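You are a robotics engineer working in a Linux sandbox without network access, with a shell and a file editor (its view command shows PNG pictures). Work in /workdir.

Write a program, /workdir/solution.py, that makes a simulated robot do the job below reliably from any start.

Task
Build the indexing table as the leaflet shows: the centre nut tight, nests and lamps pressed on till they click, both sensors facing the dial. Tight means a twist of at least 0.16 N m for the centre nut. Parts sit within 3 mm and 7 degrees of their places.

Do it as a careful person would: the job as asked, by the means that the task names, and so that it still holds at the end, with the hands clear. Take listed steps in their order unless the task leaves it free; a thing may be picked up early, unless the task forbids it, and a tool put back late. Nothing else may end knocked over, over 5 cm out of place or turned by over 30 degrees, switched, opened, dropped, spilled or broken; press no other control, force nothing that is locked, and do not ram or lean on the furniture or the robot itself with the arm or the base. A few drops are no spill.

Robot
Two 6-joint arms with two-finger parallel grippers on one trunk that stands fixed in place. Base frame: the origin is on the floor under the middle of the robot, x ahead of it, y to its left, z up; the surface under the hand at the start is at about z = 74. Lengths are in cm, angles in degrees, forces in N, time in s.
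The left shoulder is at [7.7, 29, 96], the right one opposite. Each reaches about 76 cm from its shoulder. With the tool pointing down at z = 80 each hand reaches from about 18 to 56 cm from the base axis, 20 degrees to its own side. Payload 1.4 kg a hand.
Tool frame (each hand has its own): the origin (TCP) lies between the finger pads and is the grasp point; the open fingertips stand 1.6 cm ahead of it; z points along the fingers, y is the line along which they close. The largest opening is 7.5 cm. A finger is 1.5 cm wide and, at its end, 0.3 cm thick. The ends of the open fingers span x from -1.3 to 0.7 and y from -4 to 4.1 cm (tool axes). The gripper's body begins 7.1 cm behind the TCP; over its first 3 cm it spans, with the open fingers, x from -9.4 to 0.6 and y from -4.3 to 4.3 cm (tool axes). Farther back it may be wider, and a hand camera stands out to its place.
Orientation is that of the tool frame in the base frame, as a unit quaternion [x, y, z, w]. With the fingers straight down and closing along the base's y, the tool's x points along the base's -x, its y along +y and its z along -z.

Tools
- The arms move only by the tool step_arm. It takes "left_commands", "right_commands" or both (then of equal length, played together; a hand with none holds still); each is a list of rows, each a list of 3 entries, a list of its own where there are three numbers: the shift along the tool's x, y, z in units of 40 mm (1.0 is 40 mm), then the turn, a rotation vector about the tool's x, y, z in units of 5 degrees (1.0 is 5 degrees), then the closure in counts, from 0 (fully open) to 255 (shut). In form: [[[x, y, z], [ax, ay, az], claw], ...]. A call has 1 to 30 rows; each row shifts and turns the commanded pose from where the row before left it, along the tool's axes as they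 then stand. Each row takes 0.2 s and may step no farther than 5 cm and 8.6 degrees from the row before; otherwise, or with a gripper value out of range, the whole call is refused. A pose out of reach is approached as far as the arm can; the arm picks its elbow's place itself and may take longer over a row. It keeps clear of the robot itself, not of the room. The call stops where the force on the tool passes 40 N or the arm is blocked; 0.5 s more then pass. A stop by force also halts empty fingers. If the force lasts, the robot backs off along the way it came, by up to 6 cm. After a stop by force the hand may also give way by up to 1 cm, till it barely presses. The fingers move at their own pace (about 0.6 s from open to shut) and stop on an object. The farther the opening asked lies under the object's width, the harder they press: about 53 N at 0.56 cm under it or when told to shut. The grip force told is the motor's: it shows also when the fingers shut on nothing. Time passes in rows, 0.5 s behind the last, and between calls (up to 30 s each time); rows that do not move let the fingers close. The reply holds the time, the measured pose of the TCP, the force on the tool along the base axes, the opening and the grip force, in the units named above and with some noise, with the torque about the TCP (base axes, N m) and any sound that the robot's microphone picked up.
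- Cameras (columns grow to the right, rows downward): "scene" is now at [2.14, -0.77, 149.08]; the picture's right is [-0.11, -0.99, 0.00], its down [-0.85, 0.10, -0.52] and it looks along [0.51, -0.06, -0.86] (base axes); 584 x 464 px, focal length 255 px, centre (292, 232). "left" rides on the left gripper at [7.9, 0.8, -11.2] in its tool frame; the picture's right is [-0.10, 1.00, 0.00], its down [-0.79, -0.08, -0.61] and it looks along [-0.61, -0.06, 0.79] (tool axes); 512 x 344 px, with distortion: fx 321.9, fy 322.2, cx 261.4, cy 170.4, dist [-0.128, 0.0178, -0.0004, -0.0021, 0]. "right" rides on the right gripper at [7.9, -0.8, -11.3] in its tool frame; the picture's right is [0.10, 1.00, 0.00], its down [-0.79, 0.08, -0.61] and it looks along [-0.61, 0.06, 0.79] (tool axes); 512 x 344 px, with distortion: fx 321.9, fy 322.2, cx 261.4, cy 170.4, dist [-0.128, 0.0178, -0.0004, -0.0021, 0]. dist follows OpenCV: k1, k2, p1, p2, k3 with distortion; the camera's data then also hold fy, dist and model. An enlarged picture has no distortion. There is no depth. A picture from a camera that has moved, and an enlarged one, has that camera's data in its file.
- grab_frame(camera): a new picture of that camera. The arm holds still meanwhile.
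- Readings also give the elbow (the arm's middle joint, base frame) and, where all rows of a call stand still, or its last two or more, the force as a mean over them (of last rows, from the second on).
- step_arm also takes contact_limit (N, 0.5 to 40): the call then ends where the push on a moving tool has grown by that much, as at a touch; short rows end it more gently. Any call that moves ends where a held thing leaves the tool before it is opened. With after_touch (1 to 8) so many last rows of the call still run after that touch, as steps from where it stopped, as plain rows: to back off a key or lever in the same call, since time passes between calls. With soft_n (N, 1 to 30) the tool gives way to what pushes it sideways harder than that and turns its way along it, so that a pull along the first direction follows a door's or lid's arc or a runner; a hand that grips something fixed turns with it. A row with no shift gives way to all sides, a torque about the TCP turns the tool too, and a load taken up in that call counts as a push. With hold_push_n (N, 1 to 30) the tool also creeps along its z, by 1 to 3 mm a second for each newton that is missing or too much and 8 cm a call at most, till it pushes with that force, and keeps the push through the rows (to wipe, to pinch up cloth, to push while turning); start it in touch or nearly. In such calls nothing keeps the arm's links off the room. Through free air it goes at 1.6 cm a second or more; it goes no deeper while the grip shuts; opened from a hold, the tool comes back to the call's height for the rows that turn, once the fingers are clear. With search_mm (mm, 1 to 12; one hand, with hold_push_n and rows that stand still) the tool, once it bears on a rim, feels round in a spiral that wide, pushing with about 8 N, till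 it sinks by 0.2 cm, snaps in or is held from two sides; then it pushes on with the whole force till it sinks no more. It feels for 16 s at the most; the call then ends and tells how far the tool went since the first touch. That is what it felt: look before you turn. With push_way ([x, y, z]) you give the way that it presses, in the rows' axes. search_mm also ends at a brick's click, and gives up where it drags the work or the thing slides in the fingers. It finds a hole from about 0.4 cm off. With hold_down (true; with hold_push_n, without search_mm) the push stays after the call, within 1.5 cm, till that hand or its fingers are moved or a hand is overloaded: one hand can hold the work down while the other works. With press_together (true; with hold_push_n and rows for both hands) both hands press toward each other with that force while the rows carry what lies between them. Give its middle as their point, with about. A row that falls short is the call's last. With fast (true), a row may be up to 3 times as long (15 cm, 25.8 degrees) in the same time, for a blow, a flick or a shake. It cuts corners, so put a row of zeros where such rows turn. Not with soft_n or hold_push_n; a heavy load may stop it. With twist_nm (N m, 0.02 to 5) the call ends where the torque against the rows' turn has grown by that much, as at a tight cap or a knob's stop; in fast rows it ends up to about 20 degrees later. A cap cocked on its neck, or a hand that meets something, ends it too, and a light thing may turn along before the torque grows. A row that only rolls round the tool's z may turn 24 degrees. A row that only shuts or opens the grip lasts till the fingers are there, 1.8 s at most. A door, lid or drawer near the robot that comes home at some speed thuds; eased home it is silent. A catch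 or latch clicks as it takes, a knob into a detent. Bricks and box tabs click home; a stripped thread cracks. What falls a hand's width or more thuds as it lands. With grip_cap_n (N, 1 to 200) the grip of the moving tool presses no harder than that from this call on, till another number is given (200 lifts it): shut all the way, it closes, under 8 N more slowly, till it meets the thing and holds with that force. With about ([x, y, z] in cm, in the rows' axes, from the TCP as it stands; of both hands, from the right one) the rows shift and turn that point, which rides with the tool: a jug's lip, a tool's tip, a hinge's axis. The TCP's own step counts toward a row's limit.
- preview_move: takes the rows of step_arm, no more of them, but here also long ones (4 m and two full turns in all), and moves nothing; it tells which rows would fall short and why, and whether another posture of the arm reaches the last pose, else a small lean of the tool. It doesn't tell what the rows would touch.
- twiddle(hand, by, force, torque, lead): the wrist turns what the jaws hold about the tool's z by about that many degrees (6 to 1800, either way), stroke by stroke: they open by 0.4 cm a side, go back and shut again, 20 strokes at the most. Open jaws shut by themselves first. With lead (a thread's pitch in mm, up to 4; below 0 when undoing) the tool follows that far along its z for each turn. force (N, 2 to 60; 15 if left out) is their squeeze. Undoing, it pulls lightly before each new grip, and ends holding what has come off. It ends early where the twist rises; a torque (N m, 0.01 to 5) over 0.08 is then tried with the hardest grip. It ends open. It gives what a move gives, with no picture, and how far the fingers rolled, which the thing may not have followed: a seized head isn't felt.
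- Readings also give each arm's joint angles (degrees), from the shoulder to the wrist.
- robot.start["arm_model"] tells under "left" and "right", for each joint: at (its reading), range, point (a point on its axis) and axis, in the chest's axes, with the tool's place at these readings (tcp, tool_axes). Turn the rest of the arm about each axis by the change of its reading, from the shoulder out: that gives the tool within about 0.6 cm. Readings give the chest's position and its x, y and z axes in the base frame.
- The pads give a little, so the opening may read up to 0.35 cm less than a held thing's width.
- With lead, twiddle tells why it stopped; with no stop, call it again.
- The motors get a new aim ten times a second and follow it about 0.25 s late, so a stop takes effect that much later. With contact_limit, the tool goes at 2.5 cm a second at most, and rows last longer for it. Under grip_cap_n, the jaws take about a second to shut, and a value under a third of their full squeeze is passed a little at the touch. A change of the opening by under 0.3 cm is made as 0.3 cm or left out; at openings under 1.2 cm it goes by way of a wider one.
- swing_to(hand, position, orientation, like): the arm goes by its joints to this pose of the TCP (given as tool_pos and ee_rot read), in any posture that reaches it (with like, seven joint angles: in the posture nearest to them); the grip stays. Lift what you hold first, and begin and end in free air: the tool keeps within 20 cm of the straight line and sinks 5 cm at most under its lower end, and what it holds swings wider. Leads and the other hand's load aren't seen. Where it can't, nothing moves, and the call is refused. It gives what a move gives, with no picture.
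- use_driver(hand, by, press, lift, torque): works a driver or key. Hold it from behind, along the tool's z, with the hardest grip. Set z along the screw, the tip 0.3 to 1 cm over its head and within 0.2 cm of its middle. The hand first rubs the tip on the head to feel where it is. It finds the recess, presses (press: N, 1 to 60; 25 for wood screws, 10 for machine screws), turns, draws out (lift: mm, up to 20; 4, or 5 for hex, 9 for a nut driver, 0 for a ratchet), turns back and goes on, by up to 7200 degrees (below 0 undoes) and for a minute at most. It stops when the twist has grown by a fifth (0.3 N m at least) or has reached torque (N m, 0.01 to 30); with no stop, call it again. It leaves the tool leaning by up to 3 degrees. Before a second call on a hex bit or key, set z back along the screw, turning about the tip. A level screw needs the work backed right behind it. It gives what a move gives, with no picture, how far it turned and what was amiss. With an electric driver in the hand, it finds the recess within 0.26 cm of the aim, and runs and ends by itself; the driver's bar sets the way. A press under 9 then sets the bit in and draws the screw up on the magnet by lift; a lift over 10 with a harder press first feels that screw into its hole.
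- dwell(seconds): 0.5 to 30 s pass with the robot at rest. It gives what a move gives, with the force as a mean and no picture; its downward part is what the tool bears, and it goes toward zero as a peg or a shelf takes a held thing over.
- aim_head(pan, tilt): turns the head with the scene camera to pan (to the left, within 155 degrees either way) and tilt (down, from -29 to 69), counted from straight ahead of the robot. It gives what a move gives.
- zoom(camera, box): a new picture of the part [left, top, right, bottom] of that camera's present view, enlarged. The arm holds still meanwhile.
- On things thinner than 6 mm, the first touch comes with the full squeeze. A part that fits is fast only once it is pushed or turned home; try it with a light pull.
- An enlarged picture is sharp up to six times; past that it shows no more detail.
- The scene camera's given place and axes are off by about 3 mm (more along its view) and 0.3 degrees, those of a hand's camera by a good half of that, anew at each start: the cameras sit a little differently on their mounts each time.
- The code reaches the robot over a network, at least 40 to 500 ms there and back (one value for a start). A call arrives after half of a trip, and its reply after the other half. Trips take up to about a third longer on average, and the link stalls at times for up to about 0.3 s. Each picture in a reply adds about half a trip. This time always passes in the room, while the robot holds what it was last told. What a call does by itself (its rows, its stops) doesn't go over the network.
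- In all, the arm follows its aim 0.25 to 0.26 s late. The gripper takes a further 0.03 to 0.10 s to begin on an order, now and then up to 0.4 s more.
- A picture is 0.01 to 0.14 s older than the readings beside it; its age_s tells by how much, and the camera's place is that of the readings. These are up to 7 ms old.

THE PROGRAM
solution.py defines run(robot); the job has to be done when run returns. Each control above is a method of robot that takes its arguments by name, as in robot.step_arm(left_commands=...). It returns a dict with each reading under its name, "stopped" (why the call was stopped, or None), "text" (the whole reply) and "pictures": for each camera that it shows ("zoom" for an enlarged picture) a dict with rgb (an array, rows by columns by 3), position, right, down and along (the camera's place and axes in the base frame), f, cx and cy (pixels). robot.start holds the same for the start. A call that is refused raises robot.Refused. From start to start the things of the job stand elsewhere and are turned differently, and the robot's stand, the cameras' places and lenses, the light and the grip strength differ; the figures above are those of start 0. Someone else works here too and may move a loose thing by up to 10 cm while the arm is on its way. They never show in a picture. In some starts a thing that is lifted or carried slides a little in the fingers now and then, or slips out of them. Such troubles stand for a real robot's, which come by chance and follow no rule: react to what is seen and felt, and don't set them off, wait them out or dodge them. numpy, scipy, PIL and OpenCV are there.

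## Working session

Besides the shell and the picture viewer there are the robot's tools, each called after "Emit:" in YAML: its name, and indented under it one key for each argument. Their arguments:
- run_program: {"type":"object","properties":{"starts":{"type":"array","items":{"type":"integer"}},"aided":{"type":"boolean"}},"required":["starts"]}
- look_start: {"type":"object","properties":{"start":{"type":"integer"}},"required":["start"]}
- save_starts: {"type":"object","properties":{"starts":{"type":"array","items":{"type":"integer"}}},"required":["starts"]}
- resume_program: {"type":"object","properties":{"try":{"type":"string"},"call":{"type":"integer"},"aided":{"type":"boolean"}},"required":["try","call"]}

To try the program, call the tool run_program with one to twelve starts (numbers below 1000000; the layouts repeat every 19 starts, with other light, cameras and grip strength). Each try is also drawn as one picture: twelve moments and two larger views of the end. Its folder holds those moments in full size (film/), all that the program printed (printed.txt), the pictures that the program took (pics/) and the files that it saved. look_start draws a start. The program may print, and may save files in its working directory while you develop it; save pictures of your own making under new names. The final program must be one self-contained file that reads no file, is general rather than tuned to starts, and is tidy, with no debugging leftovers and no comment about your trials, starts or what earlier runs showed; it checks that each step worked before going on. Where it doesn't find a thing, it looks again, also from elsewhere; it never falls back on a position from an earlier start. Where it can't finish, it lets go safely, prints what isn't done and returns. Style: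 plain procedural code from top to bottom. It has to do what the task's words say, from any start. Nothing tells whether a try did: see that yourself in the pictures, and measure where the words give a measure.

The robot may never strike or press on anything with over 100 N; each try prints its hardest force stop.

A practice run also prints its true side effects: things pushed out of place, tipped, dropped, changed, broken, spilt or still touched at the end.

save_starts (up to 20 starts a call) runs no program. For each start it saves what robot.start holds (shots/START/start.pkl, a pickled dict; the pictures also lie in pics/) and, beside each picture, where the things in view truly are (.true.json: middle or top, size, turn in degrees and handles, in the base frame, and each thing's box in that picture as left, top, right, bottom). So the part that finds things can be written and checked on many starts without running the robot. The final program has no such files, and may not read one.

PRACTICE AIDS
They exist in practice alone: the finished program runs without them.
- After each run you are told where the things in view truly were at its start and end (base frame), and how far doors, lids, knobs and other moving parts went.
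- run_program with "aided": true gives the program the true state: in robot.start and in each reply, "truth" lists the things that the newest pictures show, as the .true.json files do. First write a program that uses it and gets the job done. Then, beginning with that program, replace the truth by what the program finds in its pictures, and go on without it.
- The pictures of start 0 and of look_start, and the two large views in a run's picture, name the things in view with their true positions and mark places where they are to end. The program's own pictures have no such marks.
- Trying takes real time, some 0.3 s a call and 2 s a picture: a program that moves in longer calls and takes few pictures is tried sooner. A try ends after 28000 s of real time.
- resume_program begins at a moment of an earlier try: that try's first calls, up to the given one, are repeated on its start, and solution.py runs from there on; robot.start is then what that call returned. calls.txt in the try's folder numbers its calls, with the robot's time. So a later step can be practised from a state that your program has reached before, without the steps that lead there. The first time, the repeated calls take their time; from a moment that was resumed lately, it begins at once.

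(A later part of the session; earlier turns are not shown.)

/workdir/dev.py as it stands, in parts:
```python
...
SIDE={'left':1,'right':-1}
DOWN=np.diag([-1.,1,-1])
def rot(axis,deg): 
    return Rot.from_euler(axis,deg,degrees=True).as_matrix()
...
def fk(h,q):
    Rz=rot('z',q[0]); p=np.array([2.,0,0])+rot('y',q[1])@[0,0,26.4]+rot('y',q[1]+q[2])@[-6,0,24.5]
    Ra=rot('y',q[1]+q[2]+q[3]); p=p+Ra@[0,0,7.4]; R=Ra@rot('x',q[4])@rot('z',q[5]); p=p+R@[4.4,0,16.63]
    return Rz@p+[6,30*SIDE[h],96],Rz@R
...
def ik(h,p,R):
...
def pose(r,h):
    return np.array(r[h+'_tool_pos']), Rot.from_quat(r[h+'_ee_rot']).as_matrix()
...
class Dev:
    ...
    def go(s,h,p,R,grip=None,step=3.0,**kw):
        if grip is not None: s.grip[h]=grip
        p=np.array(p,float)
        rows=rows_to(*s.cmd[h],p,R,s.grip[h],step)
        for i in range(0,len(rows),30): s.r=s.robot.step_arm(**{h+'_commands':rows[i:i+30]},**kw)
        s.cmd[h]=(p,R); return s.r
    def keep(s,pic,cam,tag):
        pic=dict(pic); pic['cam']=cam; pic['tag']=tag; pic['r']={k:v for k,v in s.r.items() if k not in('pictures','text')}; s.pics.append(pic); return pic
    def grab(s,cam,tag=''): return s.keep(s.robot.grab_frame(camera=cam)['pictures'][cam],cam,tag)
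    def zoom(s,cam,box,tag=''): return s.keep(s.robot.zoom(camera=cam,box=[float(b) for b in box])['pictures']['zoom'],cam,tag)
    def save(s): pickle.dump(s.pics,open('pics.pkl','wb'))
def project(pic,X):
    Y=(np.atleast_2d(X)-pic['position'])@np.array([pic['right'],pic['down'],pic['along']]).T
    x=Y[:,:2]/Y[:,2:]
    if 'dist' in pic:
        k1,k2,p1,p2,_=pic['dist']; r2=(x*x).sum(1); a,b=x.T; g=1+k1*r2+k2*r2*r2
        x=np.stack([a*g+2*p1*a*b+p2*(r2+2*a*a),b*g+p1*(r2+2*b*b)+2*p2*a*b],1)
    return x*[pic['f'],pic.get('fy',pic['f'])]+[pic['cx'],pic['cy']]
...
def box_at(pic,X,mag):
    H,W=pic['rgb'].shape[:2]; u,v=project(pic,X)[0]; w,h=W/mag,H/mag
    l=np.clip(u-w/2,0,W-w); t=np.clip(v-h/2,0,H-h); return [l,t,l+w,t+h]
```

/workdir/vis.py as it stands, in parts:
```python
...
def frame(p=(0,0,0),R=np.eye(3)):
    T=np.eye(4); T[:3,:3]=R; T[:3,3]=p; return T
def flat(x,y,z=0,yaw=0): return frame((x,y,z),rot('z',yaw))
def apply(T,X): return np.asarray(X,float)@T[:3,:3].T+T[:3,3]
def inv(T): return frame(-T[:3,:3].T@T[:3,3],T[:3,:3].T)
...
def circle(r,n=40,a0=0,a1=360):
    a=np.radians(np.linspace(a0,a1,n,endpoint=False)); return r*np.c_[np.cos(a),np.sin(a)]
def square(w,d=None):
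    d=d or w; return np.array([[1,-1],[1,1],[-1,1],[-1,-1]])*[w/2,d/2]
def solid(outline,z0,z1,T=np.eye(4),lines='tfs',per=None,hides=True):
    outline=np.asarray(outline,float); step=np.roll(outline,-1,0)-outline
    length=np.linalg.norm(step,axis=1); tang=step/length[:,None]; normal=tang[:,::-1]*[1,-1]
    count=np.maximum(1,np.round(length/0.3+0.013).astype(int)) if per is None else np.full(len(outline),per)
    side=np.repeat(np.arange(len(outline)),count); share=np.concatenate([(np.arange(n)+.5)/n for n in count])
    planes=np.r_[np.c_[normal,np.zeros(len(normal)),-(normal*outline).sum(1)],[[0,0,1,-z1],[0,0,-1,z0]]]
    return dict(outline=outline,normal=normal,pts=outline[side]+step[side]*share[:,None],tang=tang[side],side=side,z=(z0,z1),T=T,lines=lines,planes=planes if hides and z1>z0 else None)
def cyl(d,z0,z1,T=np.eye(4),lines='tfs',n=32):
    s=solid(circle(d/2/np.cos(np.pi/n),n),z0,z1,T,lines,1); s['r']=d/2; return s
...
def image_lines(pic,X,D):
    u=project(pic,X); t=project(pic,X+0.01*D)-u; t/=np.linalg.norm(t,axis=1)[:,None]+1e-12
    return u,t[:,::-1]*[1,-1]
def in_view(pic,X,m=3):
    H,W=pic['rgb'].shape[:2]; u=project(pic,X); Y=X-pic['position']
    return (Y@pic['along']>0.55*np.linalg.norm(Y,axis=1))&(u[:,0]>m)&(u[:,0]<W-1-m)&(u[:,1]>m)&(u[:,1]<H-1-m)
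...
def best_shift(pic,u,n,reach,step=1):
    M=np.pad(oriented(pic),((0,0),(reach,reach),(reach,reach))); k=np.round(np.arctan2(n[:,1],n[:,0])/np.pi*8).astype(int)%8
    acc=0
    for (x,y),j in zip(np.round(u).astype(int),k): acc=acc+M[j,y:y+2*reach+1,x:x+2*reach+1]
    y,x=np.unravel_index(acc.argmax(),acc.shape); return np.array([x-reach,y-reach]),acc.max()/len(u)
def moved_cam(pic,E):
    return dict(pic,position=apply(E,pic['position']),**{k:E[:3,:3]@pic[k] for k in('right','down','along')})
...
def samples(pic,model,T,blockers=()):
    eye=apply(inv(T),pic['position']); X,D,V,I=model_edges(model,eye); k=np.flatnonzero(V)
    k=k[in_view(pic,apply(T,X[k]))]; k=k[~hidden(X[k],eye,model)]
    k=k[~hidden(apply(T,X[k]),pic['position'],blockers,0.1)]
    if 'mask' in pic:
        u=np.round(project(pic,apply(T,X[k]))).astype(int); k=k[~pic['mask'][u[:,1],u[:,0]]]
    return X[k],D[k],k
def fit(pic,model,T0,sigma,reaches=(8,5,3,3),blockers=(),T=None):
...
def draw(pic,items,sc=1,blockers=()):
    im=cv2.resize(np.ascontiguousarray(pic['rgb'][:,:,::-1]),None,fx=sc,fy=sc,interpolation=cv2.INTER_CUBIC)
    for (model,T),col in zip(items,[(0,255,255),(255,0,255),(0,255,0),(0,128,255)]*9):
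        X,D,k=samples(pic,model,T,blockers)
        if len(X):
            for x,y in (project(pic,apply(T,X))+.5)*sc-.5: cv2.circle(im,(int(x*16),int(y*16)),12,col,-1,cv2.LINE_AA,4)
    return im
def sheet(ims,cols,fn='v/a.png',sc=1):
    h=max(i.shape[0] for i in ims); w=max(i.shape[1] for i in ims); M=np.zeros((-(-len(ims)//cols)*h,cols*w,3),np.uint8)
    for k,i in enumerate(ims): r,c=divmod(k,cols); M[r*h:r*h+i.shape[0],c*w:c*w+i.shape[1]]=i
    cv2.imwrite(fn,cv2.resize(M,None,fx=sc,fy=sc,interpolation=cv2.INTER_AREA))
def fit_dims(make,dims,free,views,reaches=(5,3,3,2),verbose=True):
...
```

Emit:
run_program:
  starts: [7]
  aided: true

```text
start 7: the program ran to its end; ended at 69 s after 53 calls; force stops 0; side effects: none; picture: runs/008_start7/film.png
truly, at the start (base frame, cm): short bush middle [62.8, -21.2, 74.6], turned -5.0 degrees; tall bush middle [48.5, 46.2, 74.9], turned 120.0 degrees; drive crank middle [34.7, -27.3, 75.4], turned -38.0 degrees; star wheel middle [60.8, 18.5, 75.8], turned -140.0 degrees; dial plate middle [64.8, 36.7, 75.1], turned -30.0 degrees; red workpiece middle [55.5, -45.6, 75.2], turned -148.0 degrees; yellow workpiece middle [32.0, -41.0, 75.2], turned 109.0 degrees; green workpiece middle [38.3, -46.6, 75.2], turned 141.0 degrees; blue workpiece middle [60.2, -35.9, 75.2], turned -28.0 degrees; sensor post middle [36.9, 30.2, 77.6], turned 13.0 degrees; light sensor middle [34.3, 41.1, 75.4], turned 116.0 degrees; sensor post middle [45.6, 17.2, 77.6], turned 44.0 degrees; light sensor middle [48.3, 32.2, 75.4], turned 170.0 degrees; centre nut middle [39.2, 49.4, 74.8], turned 14.0 degrees; dial nest middle [54.7, -20.3, 74.9], turned 168.0 degrees; dial nest middle [47.6, -48.0, 74.9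], turned -164.0 degrees
truly, at the end (base frame, cm): short bush middle [62.8, -21.2, 74.6], turned -5.0 degrees; tall bush middle [48.5, 46.2, 74.9], turned 120.0 degrees; drive crank middle [34.7, -27.3, 75.4], turned -38.0 degrees; star wheel middle [60.8, 18.5, 75.8], turned -140.0 degrees; dial plate middle [64.8, 36.7, 75.1], turned -30.0 degrees; red workpiece middle [55.5, -45.6, 75.2], turned -148.0 degrees; yellow workpiece middle [32.0, -41.0, 75.2], turned 109.0 degrees; green workpiece middle [38.3, -46.6, 75.2], turned 141.0 degrees; blue workpiece middle [60.2, -35.9, 75.2], turned -28.0 degrees; sensor post middle [36.9, 30.2, 77.6], turned 13.0 degrees; light sensor middle [34.3, 41.1, 75.4], turned 116.0 degrees; sensor post middle [45.6, 17.2, 77.6], turned 44.0 degrees; light sensor middle [48.3, 32.2, 75.4], turned 170.0 degrees; centre nut middle [39.2, 49.4, 74.8], turned 14.0 degrees; dial nest middle [54.7, -20.3, 74.9], turned 168.0 degrees; dial nest middle [47.6, -48.0, 74.9], turned -164.0 degrees
```

```bash
cd /workdir; d=$(ls -d runs/* | tail -1); cat $d/log.txt
```

```text
[-34.79  47.79  58.96  61.3    1.08   5.1 ]
down [ 0.9 -0.5  5.8] [ 0.09 -0.87  0.25 -0.23  0.14 -0.29] [-0.4, 0.5, 0.4] 6.0
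down [ 0.8 -0.3  5.9] [ 0.12 -0.79  0.08 -0.04  0.16 -0.38] [-0.1, -0.6, -0.5] 8.1
down [1.2 0.  5.7] [ 0.21 -0.77  0.1  -0.09  0.31 -0.19] [0.5, 0.1, 0.8] 10.2
down [ 1.1 -1.1  4.8] [ 0.05 -0.55 -0.09 -0.1   0.17 -0.23] [0.6, 1.0, 1.5] 12.4
down [0.5 0.2 2.7] [ 0.16 -0.62  0.5  -0.4   0.24 -0.23] [0.1, -0.5, 0.7] 14.5
slow [0.1 0.8 1.3] [ 0.17 -0.48  0.56 -0.35  0.2  -0.21] [2.2, -1.1, 0.4] 19.1
slow [ 1.1 -1.1  3.6] [ 0.05 -0.54  0.16 -0.36  0.17 -0.23] [2.7, -2.7, 1.6] 23.6
slow [ 1.1 -0.9  2. ] [ 0.08 -0.41  0.29 -0.51  0.21 -0.2 ] [-0.2, -0.5, 0.8] 28.1
dwell [ 1.  -0.8  1.8] [ 0.09 -0.3   0.14 -0.36  0.24 -0.19] [-0.2, -0.4, 0.6] 31.8
dwell [ 0.9 -0.7  1.6] [ 0.09 -0.34  0.26 -0.43  0.24 -0.19] [0.6, 0.0, 1.1] 35.5
dwell [ 1.  -0.7  1.7] [ 0.1  -0.32  0.2  -0.39  0.24 -0.18] [0.7, 0.1, 0.0] 39.1
dz [ 1.4 -0.6  2.3] [ 0.13 -0.39  0.2  -0.43  0.21 -0.25] [0.4, -0.2, 1.1] 40.0
dz [ 0.9 -1.   1.9] [ 0.05 -0.44  0.37 -0.55  0.2  -0.22] [2.8, -1.0, 0.7] 40.9
dz [ 0.8 -0.7  1.3] [ 0.08 -0.5   0.62 -0.74  0.21 -0.2 ] [0.9, -1.5, 1.4] 41.7
dz [ 1.3 -0.7  1.9] [ 0.11 -0.39  0.28 -0.52  0.21 -0.17] [1.0, -0.3, 0.4] 42.6
dz [ 1.3 -0.6  2.8] [ 0.12 -0.43  0.14 -0.34  0.22 -0.16] [0.9, -0.7, 0.6] 43.5
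dz [ 1.4 -0.8  3.8] [ 0.11 -0.39 -0.15 -0.08  0.21 -0.17] [0.2, -0.9, 0.7] 44.4
dz [ 0.9 -0.7  3.1] [ 0.08 -0.52  0.23 -0.34  0.21 -0.2 ] [-0.1, 0.0, 0.7] 45.2
dz [ 1.  -0.7  2.7] [ 0.09 -0.49  0.27 -0.41  0.21 -0.19] [0.5, -0.4, 0.6] 46.1
dr 1 [ 1.3 -0.7  0. ] [ 0.11 -0.36  0.66 -0.93  0.21 -0.17] [-4.1, 3.0, -0.9] 47.9
dr 2 [ 0.6 -0.2  0.2] [ 0.1  -0.78  1.36 -1.32  0.18 -0.18] [-2.6, 2.1, -0.5] 48.8
dr 3 [ 1.  -0.8 -0.3] [ 0.08 -0.42  0.85 -1.05  0.21 -0.2 ] [-3.8, 2.9, 0.1] 49.7
dr 4 [ 1.4 -0.8  0.3] [ 0.11 -0.33  0.55 -0.84  0.21 -0.17] [-3.4, 2.3, -0.3] 50.5
dr 5 [ 0.7 -0.1  0.3] [ 0.13 -0.65  1.11 -1.09  0.22 -0.15] [-2.4, 1.7, -0.5] 51.4
dr 6 [0.3 0.3 0.4] [ 0.14 -0.83  1.43 -1.22  0.21 -0.24] [-2.5, 0.6, -0.8] 52.3
dr 5 [ 1.  -0.6  0.6] [ 0.1  -0.48  0.75 -0.89  0.21 -0.18] [1.6, -1.3, 1.2] 53.1
dr 4 [ 1.6 -0.2 -0.3] [ 0.17 -0.05  0.17 -0.5   0.16 -0.21] [3.1, -2.4, 1.5] 54.0
dr 3 [ 1.4 -0.7 -1.7] [ 0.12  0.3  -0.15 -0.31  0.21 -0.26] [0.6, -0.6, 1.7] 54.9
dr 2 [ 0.9 -0.4 -4. ] [ 0.1   0.49  0.03 -0.43  0.17 -0.17] [1.0, -1.5, 0.3] 55.8
dr 1 [-0.1  0.2 -7.9] [ 0.13  0.8   0.36 -0.61  0.29 -0.18] [1.1, -1.1, -0.1] 56.6
dr 0 [-0.2  0.1 -8. ] [ 0.09  0.98  0.07 -0.36  0.2  -0.22] [3.2, -2.0, -0.4] 57.5
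dr -1 [-0.4  0.3 -9. ] [ 0.09  0.92  0.4  -0.64  0.2  -0.21] [2.8, -2.0, -0.4] 58.4
dr -2 [ 0.2  0.2 -8.9] [ 0.13  1.08  0.1  -0.5   0.2  -0.28] [2.5, -2.6, 1.0] 59.2
dr -3 [-0.2  0.8 -9.1] [ 0.16  0.89  0.49 -0.69  0.2  -0.25] [4.6, -2.8, 0.4] 60.1
dr -4 [-0.9  0.5 -9. ] [ 0.09  0.91  0.43 -0.54  0.23 -0.22] [3.1, -1.4, -0.5] 61.0
dr -5 [-0.2  0.  -9. ] [ 0.09  1.16 -0.01 -0.35  0.23 -0.22] [2.5, -2.0, 0.0] 61.9
dr -6 [-0.8  0.9 -9.3] [ 0.1   0.91  0.5  -0.59  0.11 -0.3 ] [3.7, -3.0, 0.4] 62.7
swing [ 1.4 -1.1  6.7] [ 0.11 -0.54 -0.55  0.32  0.29 -0.18] [0.7, -0.3, 0.4] 64.9
swing [ 1.2 -0.2  5.9] [ 0.16 -0.56 -0.33  0.26  0.21 -0.23] [-2.1, 1.9, 0.1] 66.7
swing [1.1 0.  4.2] [ 0.17 -0.59  0.12 -0.15  0.23 -0.12] [-2.6, 1.6, -0.2] 68.5
ight_torque: [0.01, 0.0, -0.01]
right_finger_gap: 7.51
right_finger_force: 0.0
right_joint angles: [-34.6, 4.9, 0.0, 94.9, 79.9, 90.6, -34.5]
right_elbow: [9.5, -32.39, 122.3]
chest position: [0.0, 0.0, 96.0]
chest axes: [[1.0, 0.0, 0.0], [0.0, 1.0, 0.0], [0.0, 0.0, 1.0]]
head pan, tilt: [1.7, 63.8]
```

```bash
cd /workdir
cat > a5.py <<'EOF'
from vis import *
def arc(c,r,a0,a1,n): 
    a=np.radians(np.linspace(a0,a1,n)); return np.c_[c[0]+r*np.cos(a),c[1]+r*np.sin(a)]
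def ring(d,z,T=np.eye(4)): return solid(circle(d/2,24),z,z,T,'t',1)
def star(d):
    # slots along the diagonals
    R,w,ra=d['R'],d['w']/2,d['ra']; a=np.degrees(np.arccos((49+ra*ra-R*R)/(14*ra)))
    q=np.r_[arc((7,0),ra,180+a,180-a,14),np.array([[np.sqrt(R*R-w*w),-w],[d['s0'],-w],[d['s0'],w],[np.sqrt(R*R-w*w),w]])@rot('z',45)[:2,:2].T]
    o=np.vstack([q@rot('z',90*k)[:2,:2].T for k in range(4)])
    s=solid(o,0,d['t'],lines='t',per=2,hides=False)
    return [s,solid(o[:13]*1,0,0,lines=''),cyl(d['hd'],d['t'],d['hh']),solid(square(d['sq']),d['hh'],d['sh'],per=4),cyl(d['cd'],d['sh'],d['H'],lines='ts'),ring(d['hole'],d['H'])]
def crank(d):
    ra=d['ra'];r=d['D']/2; a=np.degrees(np.arccos((49+ra*ra-r*r)/(14*ra))); b=np.degrees(np.arccos((49+r*r-ra*ra)/(14*r)))
    o=np.r_[arc((0,0),r,b,360-b,40)[:-1],arc((7,0),ra,180+a,180-a,12)[:-1]]
    return [solid(o,d['t'],d['t2'],lines='t',per=1,hides=False),cyl(d['D'],0,d['t'],lines='f',n=48),cyl(d['hd'],d['t2'],d['H']),solid(square(d['sq']),d['H'],d['H'],lines='t',per=3),cyl(d['pd'],d['t'],d['ph'],flat(4.95,0),n=12),cyl(d['ed'],0,d['t'],flat(4.95,0),n=16)]
def dial(d):
    return [cyl(d['D'],0,d['t'],n=64),cyl(d['hd'],d['t'],d['H']),ring(d['hole'],d['H'])]+[cyl(d['pd'],d['t'],d['ph'],flat(*(rot('z',90*k)@[d['pr'],0,0])[:2]),n=16) for k in range(4)]
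def post(d): return [solid(square(d['w']),0,d['h'],per=6),solid(square(d['p']),d['h'],d['H'],per=4)]
def sensor(d): return [solid(square(d['w']),0,d['H'],per=6),cyl(d['ld'],d['w']/2,d['le'],frame((0,0,d['lz']),rot('y',90))),ring(d['id'],d['le'],frame((0,0,d['lz']),rot('y',90)))]
def cup(d): return [cyl(d['D'],0,d['H']),ring(d['hole'],d['H'])]
def lamp(d): return [cyl(d['D0'],0,d['h0'],lines='fs'),cyl(d['D'],d['h0'],d['h']),cyl(d['sd'],d['h'],d['H'])]
M=dict(
 star=(star,dict(R=4.95,w=.9,ra=3.85,s0=1.6,t=.6,hd=2.8,hh=2.3,sq=1.9,sh=3.0,cd=1.9,H=3.6,hole=1.3),['H'],(37,26.3,45)),
 crank=(crank,dict(D=7.5,ra=5.1,t=.6,t2=1.4,hd=2.6,H=2.8,sq=.9,pd=.7,ph=1.4,ed=1.6),['D','H'],(33.4+.945,-23.6+.326,-161)),
 dial=(dial,dict(D=14.8,t=.6,hd=4,H=2.2,hole=1.2,pd=1.2,ph=1.2,pr=5.2),['D','H'],(53.5,30.6,173)),
 post=(post,dict(w=2.8,h=6.2,p=1.4,H=7.2),['w','H'],(48.8,48,178)),
 sensor=(sensor,dict(w=2.6,H=2.8,ld=1.5,le=2.2,lz=1.8,id=1.1),['w','H'],(35.4+.12,54.9+.43,-16-90)),
 nut=(cup,dict(D=3,H=1.6,hole=.85),['D'],(32.6,42.6,0)),
 nest=(cup,dict(D=3.8,H=1.9,hole=3.2),['D'],(44.1,-22.7,0)),
 wp=(cup,dict(D=3,H=2.4,hole=2),['D'],(50,-38.6,0)),
 lamp=(lamp,dict(D0=3.4,h0=.8,D=3.4,h=3.3,sd=1.8,H=4),['H'],(39.8,-39,0)),
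 short=(cup,dict(D=2.8,H=1.2,hole=1.3),['D'],(40.9,-32.7,0)),
 tall=(cup,dict(D=2.8,H=1.8,hole=1.3),['D'],(29.1,49.5,0)))
P=pickle.load(open('runs/005_start3/pics.pkl','rb')); ims=[]
OFF={'left':[-0.12,0.1,0.47,0.54,-0.99,-1.07],'right':[0.54,0.04,0.12,-1.64,1.8,-1.99]}
for name,(mk,d,fixed,(x,y,yaw)) in M.items():
    views=[]; m=mk(d); T=flat(x,y,74,yaw)
    for p in P:
        if 'dist' in p or p['tag'] not in(name,'sc'): continue
        if p['cam']!='scene':
            h=p['cam']; tool=frame(*pose(p['r'],h)); p=moved_cam(p,frame(*fk(h,ik(h,*pose(p['r'],h))[0]+OFF[h]))@inv(tool))
        if not in_view(p,np.array([[x,y,75.]]),30)[0]: continue
        X,D,k=samples(p,m,T); u,n=image_lines(p,apply(T,X),D@T[:3,:3].T); sh,sc=best_shift(p,u,n,20 if p['cam']=='scene' else 70)
        dist=(T[:3,3]-p['position'])@p['along']; T1=frame((sh[0]*p['right']+sh[1]*p['down'])*dist/p['f'])@T
        T1,q,r=fit(p,m,T1,[.5,.5,.3,.3,.3,2],(10,6,4)); views.append([p,T1,[.5,.5,.3,.3,.3,2]])
    print(name,len(views),end=' '); d=fit_dims(mk,d,[k for k in d if k not in fixed],views,(12,9,6,4,3,3))
    v=views[-1]; im=draw(v[0],[(mk(d),v[1])])
    if name not in('short','tall','nut'): ims.append(im[:346,:512])
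    if name in('dial',): v=views[-2]; ims.append(draw(v[0],[(mk(d),v[1])])[:346,:512])
sheet(ims,3)
EOF
python3 a5.py
```

```text
star 3 R=4.954(0.016) w=0.859(0.013) ra=3.870(0.008) s0=1.705(0.010) t=0.760(0.014) hd=3.173(0.013) hh=2.546(0.013) sq=2.174(0.011) sh=3.274(0.015) cd=1.819(0.010) hole=1.239(0.009)
crank 5 ra=5.078(0.007) t=0.538(0.023) t2=1.393(0.009) hd=2.543(0.006) sq=0.893(0.009) pd=0.749(0.009) ph=1.449(0.019) ed=1.512(0.012)
dial 3 t=0.614(0.008) hd=4.122(0.009) hole=1.241(0.008) pd=1.364(0.007) ph=1.186(0.009) pr=5.331(0.006)
post 1 h=6.269(0.023) p=1.361(0.013)
sensor 2 ld=1.380(0.008) le=2.231(0.009) lz=1.890(0.010) id=1.047(0.012)
nut 2 H=1.158(0.032) hole=0.880(0.009)
nest 3 H=1.784(0.025) hole=3.593(0.016)
wp 3 H=2.288(0.018) hole=2.001(0.010)
lamp 3 D0=3.293(0.018) h0=1.041(0.013) D=3.456(0.011) h=3.255(0.011) sd=1.741(0.008)
short 4 H=1.090(0.023) hole=1.253(0.009)
tall 1 H=1.759(0.033) hole=1.340(0.025)
```

View /workdir/v/a.png

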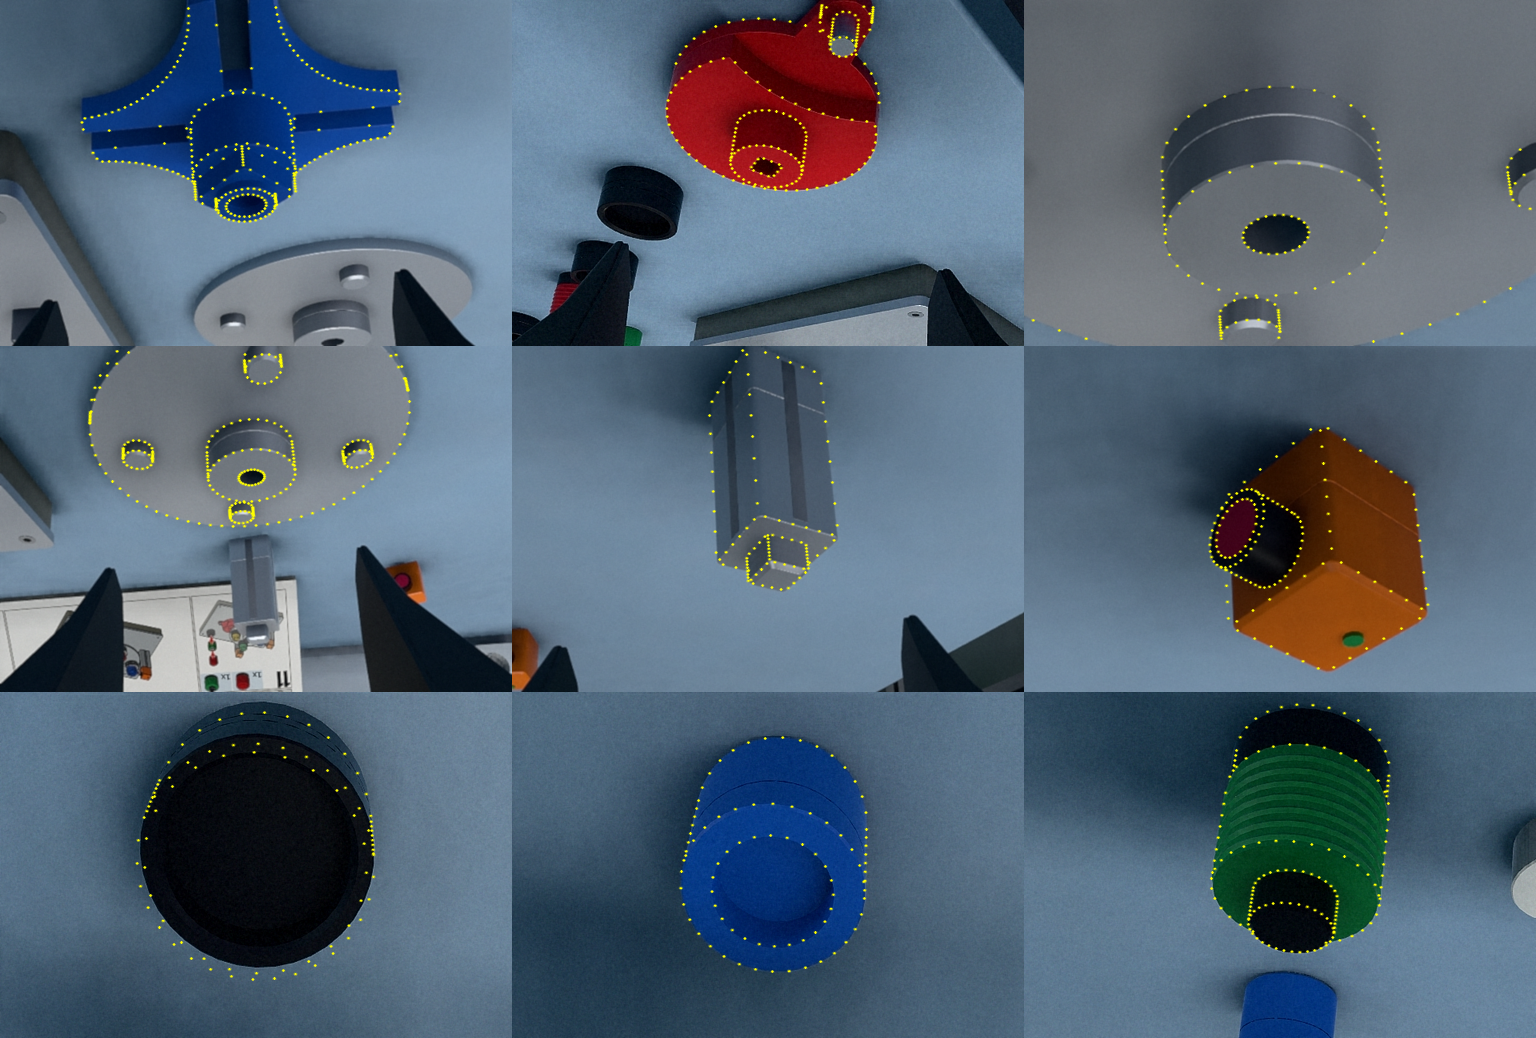

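```bash
cd /workdir
python3 - <<'EOF'
from vis import *
P=pickle.load(open('runs/007_start7/pics.pkl','rb'))
OFF={'left':([-0.31,0.36,0.02,-0.81,-2.13,-0.78],[-0.9,0.29,-0.06]),'right':([0.14,0.04,-0.1,-0.35,-0.37,-5.64],[-0.74,0.82,0])}
def true(r,h): return frame(OFF[h][1])@frame(*fk(h,ik(h,*pose(r,h))[0]+OFF[h][0]))
def warp(p,T,ax,val,lo,hi):
    a,z=np.meshgrid(np.arange(lo,hi,1/40),np.arange(-9,3,1/40))
    X=np.zeros(a.shape+(3,)); X[...,1-ax]=a; X[...,ax]=val; X[...,2]=z
    u=project(p,apply(T,X.reshape(-1,3))).reshape(a.shape+(2,)).astype('float32')
    im=cv2.remap((255*(p['rgb'][:,:,::-1]/255)**.6).astype('uint8'),u[...,0],u[...,1],cv2.INTER_CUBIC)
    for x in range(lo,hi): im[::4,(x-lo)*40]=(0,0,255) if x==0 else (0,255,255)
    for k in range(12): im[k*40,::4]=(0,0,255) if k==9 else (0,255,255)
    return im
side=[p for p in P if p['tag']=='side' and 'dist' not in p]
ims=[]
for i,ax,val,lo,hi in((3,1,3.75,-11,2),(2,1,-3.75,-11,2),(0,0,0,-8,5)):
    p=side[i]; p=moved_cam(p,true(p['r'],'right')@inv(frame(*pose(p['r'],'right')))); ims.append(warp(p,true(p['r'],'left'),ax,val,lo,hi))
p=[p for p in P if p['tag']=='fing'][0]; ims.append(warp(p,frame(*pose(p['r'],'left')),0,0.6,-1,8))
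sheet(ims,4,sc=0.85)
EOF
```

```text
(no output)
```

View /workdir/v/a.png

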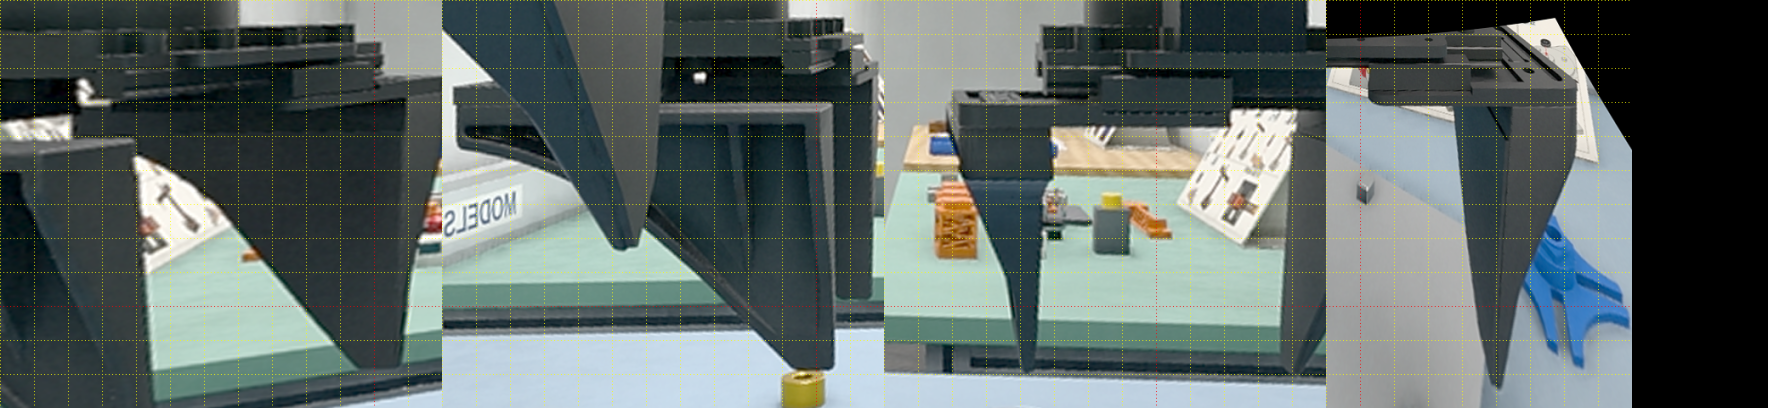

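```bash
cd /workdir
cat > e4.py <<'EOF'
def run(robot):
    D=Dev(robot); truth={}
    for h in SIDE:
        D.go(h,[14,58*SIDE[h],101],rot('z',60*SIDE[h])@DOWN,step=4.5)
    robot.aim_head(pan=0,tilt=58)
    sc=D.grab('scene','full')
    u=project(sc,[[x,y,z] for x in(22,82) for y in(-68,68) for z in(74,80)]); lo=np.maximum(u.min(0),0); hi=np.minimum(u.max(0),[584,464])
    size=np.array([146,116]); n=np.ceil((hi-lo)/(size-2)).astype(int)
    for l in np.linspace(lo[0],hi[0]-146,n[0]):
        for t in np.linspace(lo[1],hi[1]-116,n[1]):
            r=robot.zoom(camera='scene',box=[int(l),int(t),int(l)+146,int(t)+116]); D.keep(r['pictures']['zoom'],'scene','tile')
            for x in r.get('truth',[]): truth[(x['name'],tuple(x['centre']))]=x
    D.zoom('scene',box_at(sc,[72,4,82],4),'leaf')
    pickle.dump(list(truth.values()),open('truth.pkl','wb'))
    D.save(); robot.aim_head(pan=0,tilt=-25)
EOF
cat dev.py e4.py > solution.py
```

```text
(no output)
```

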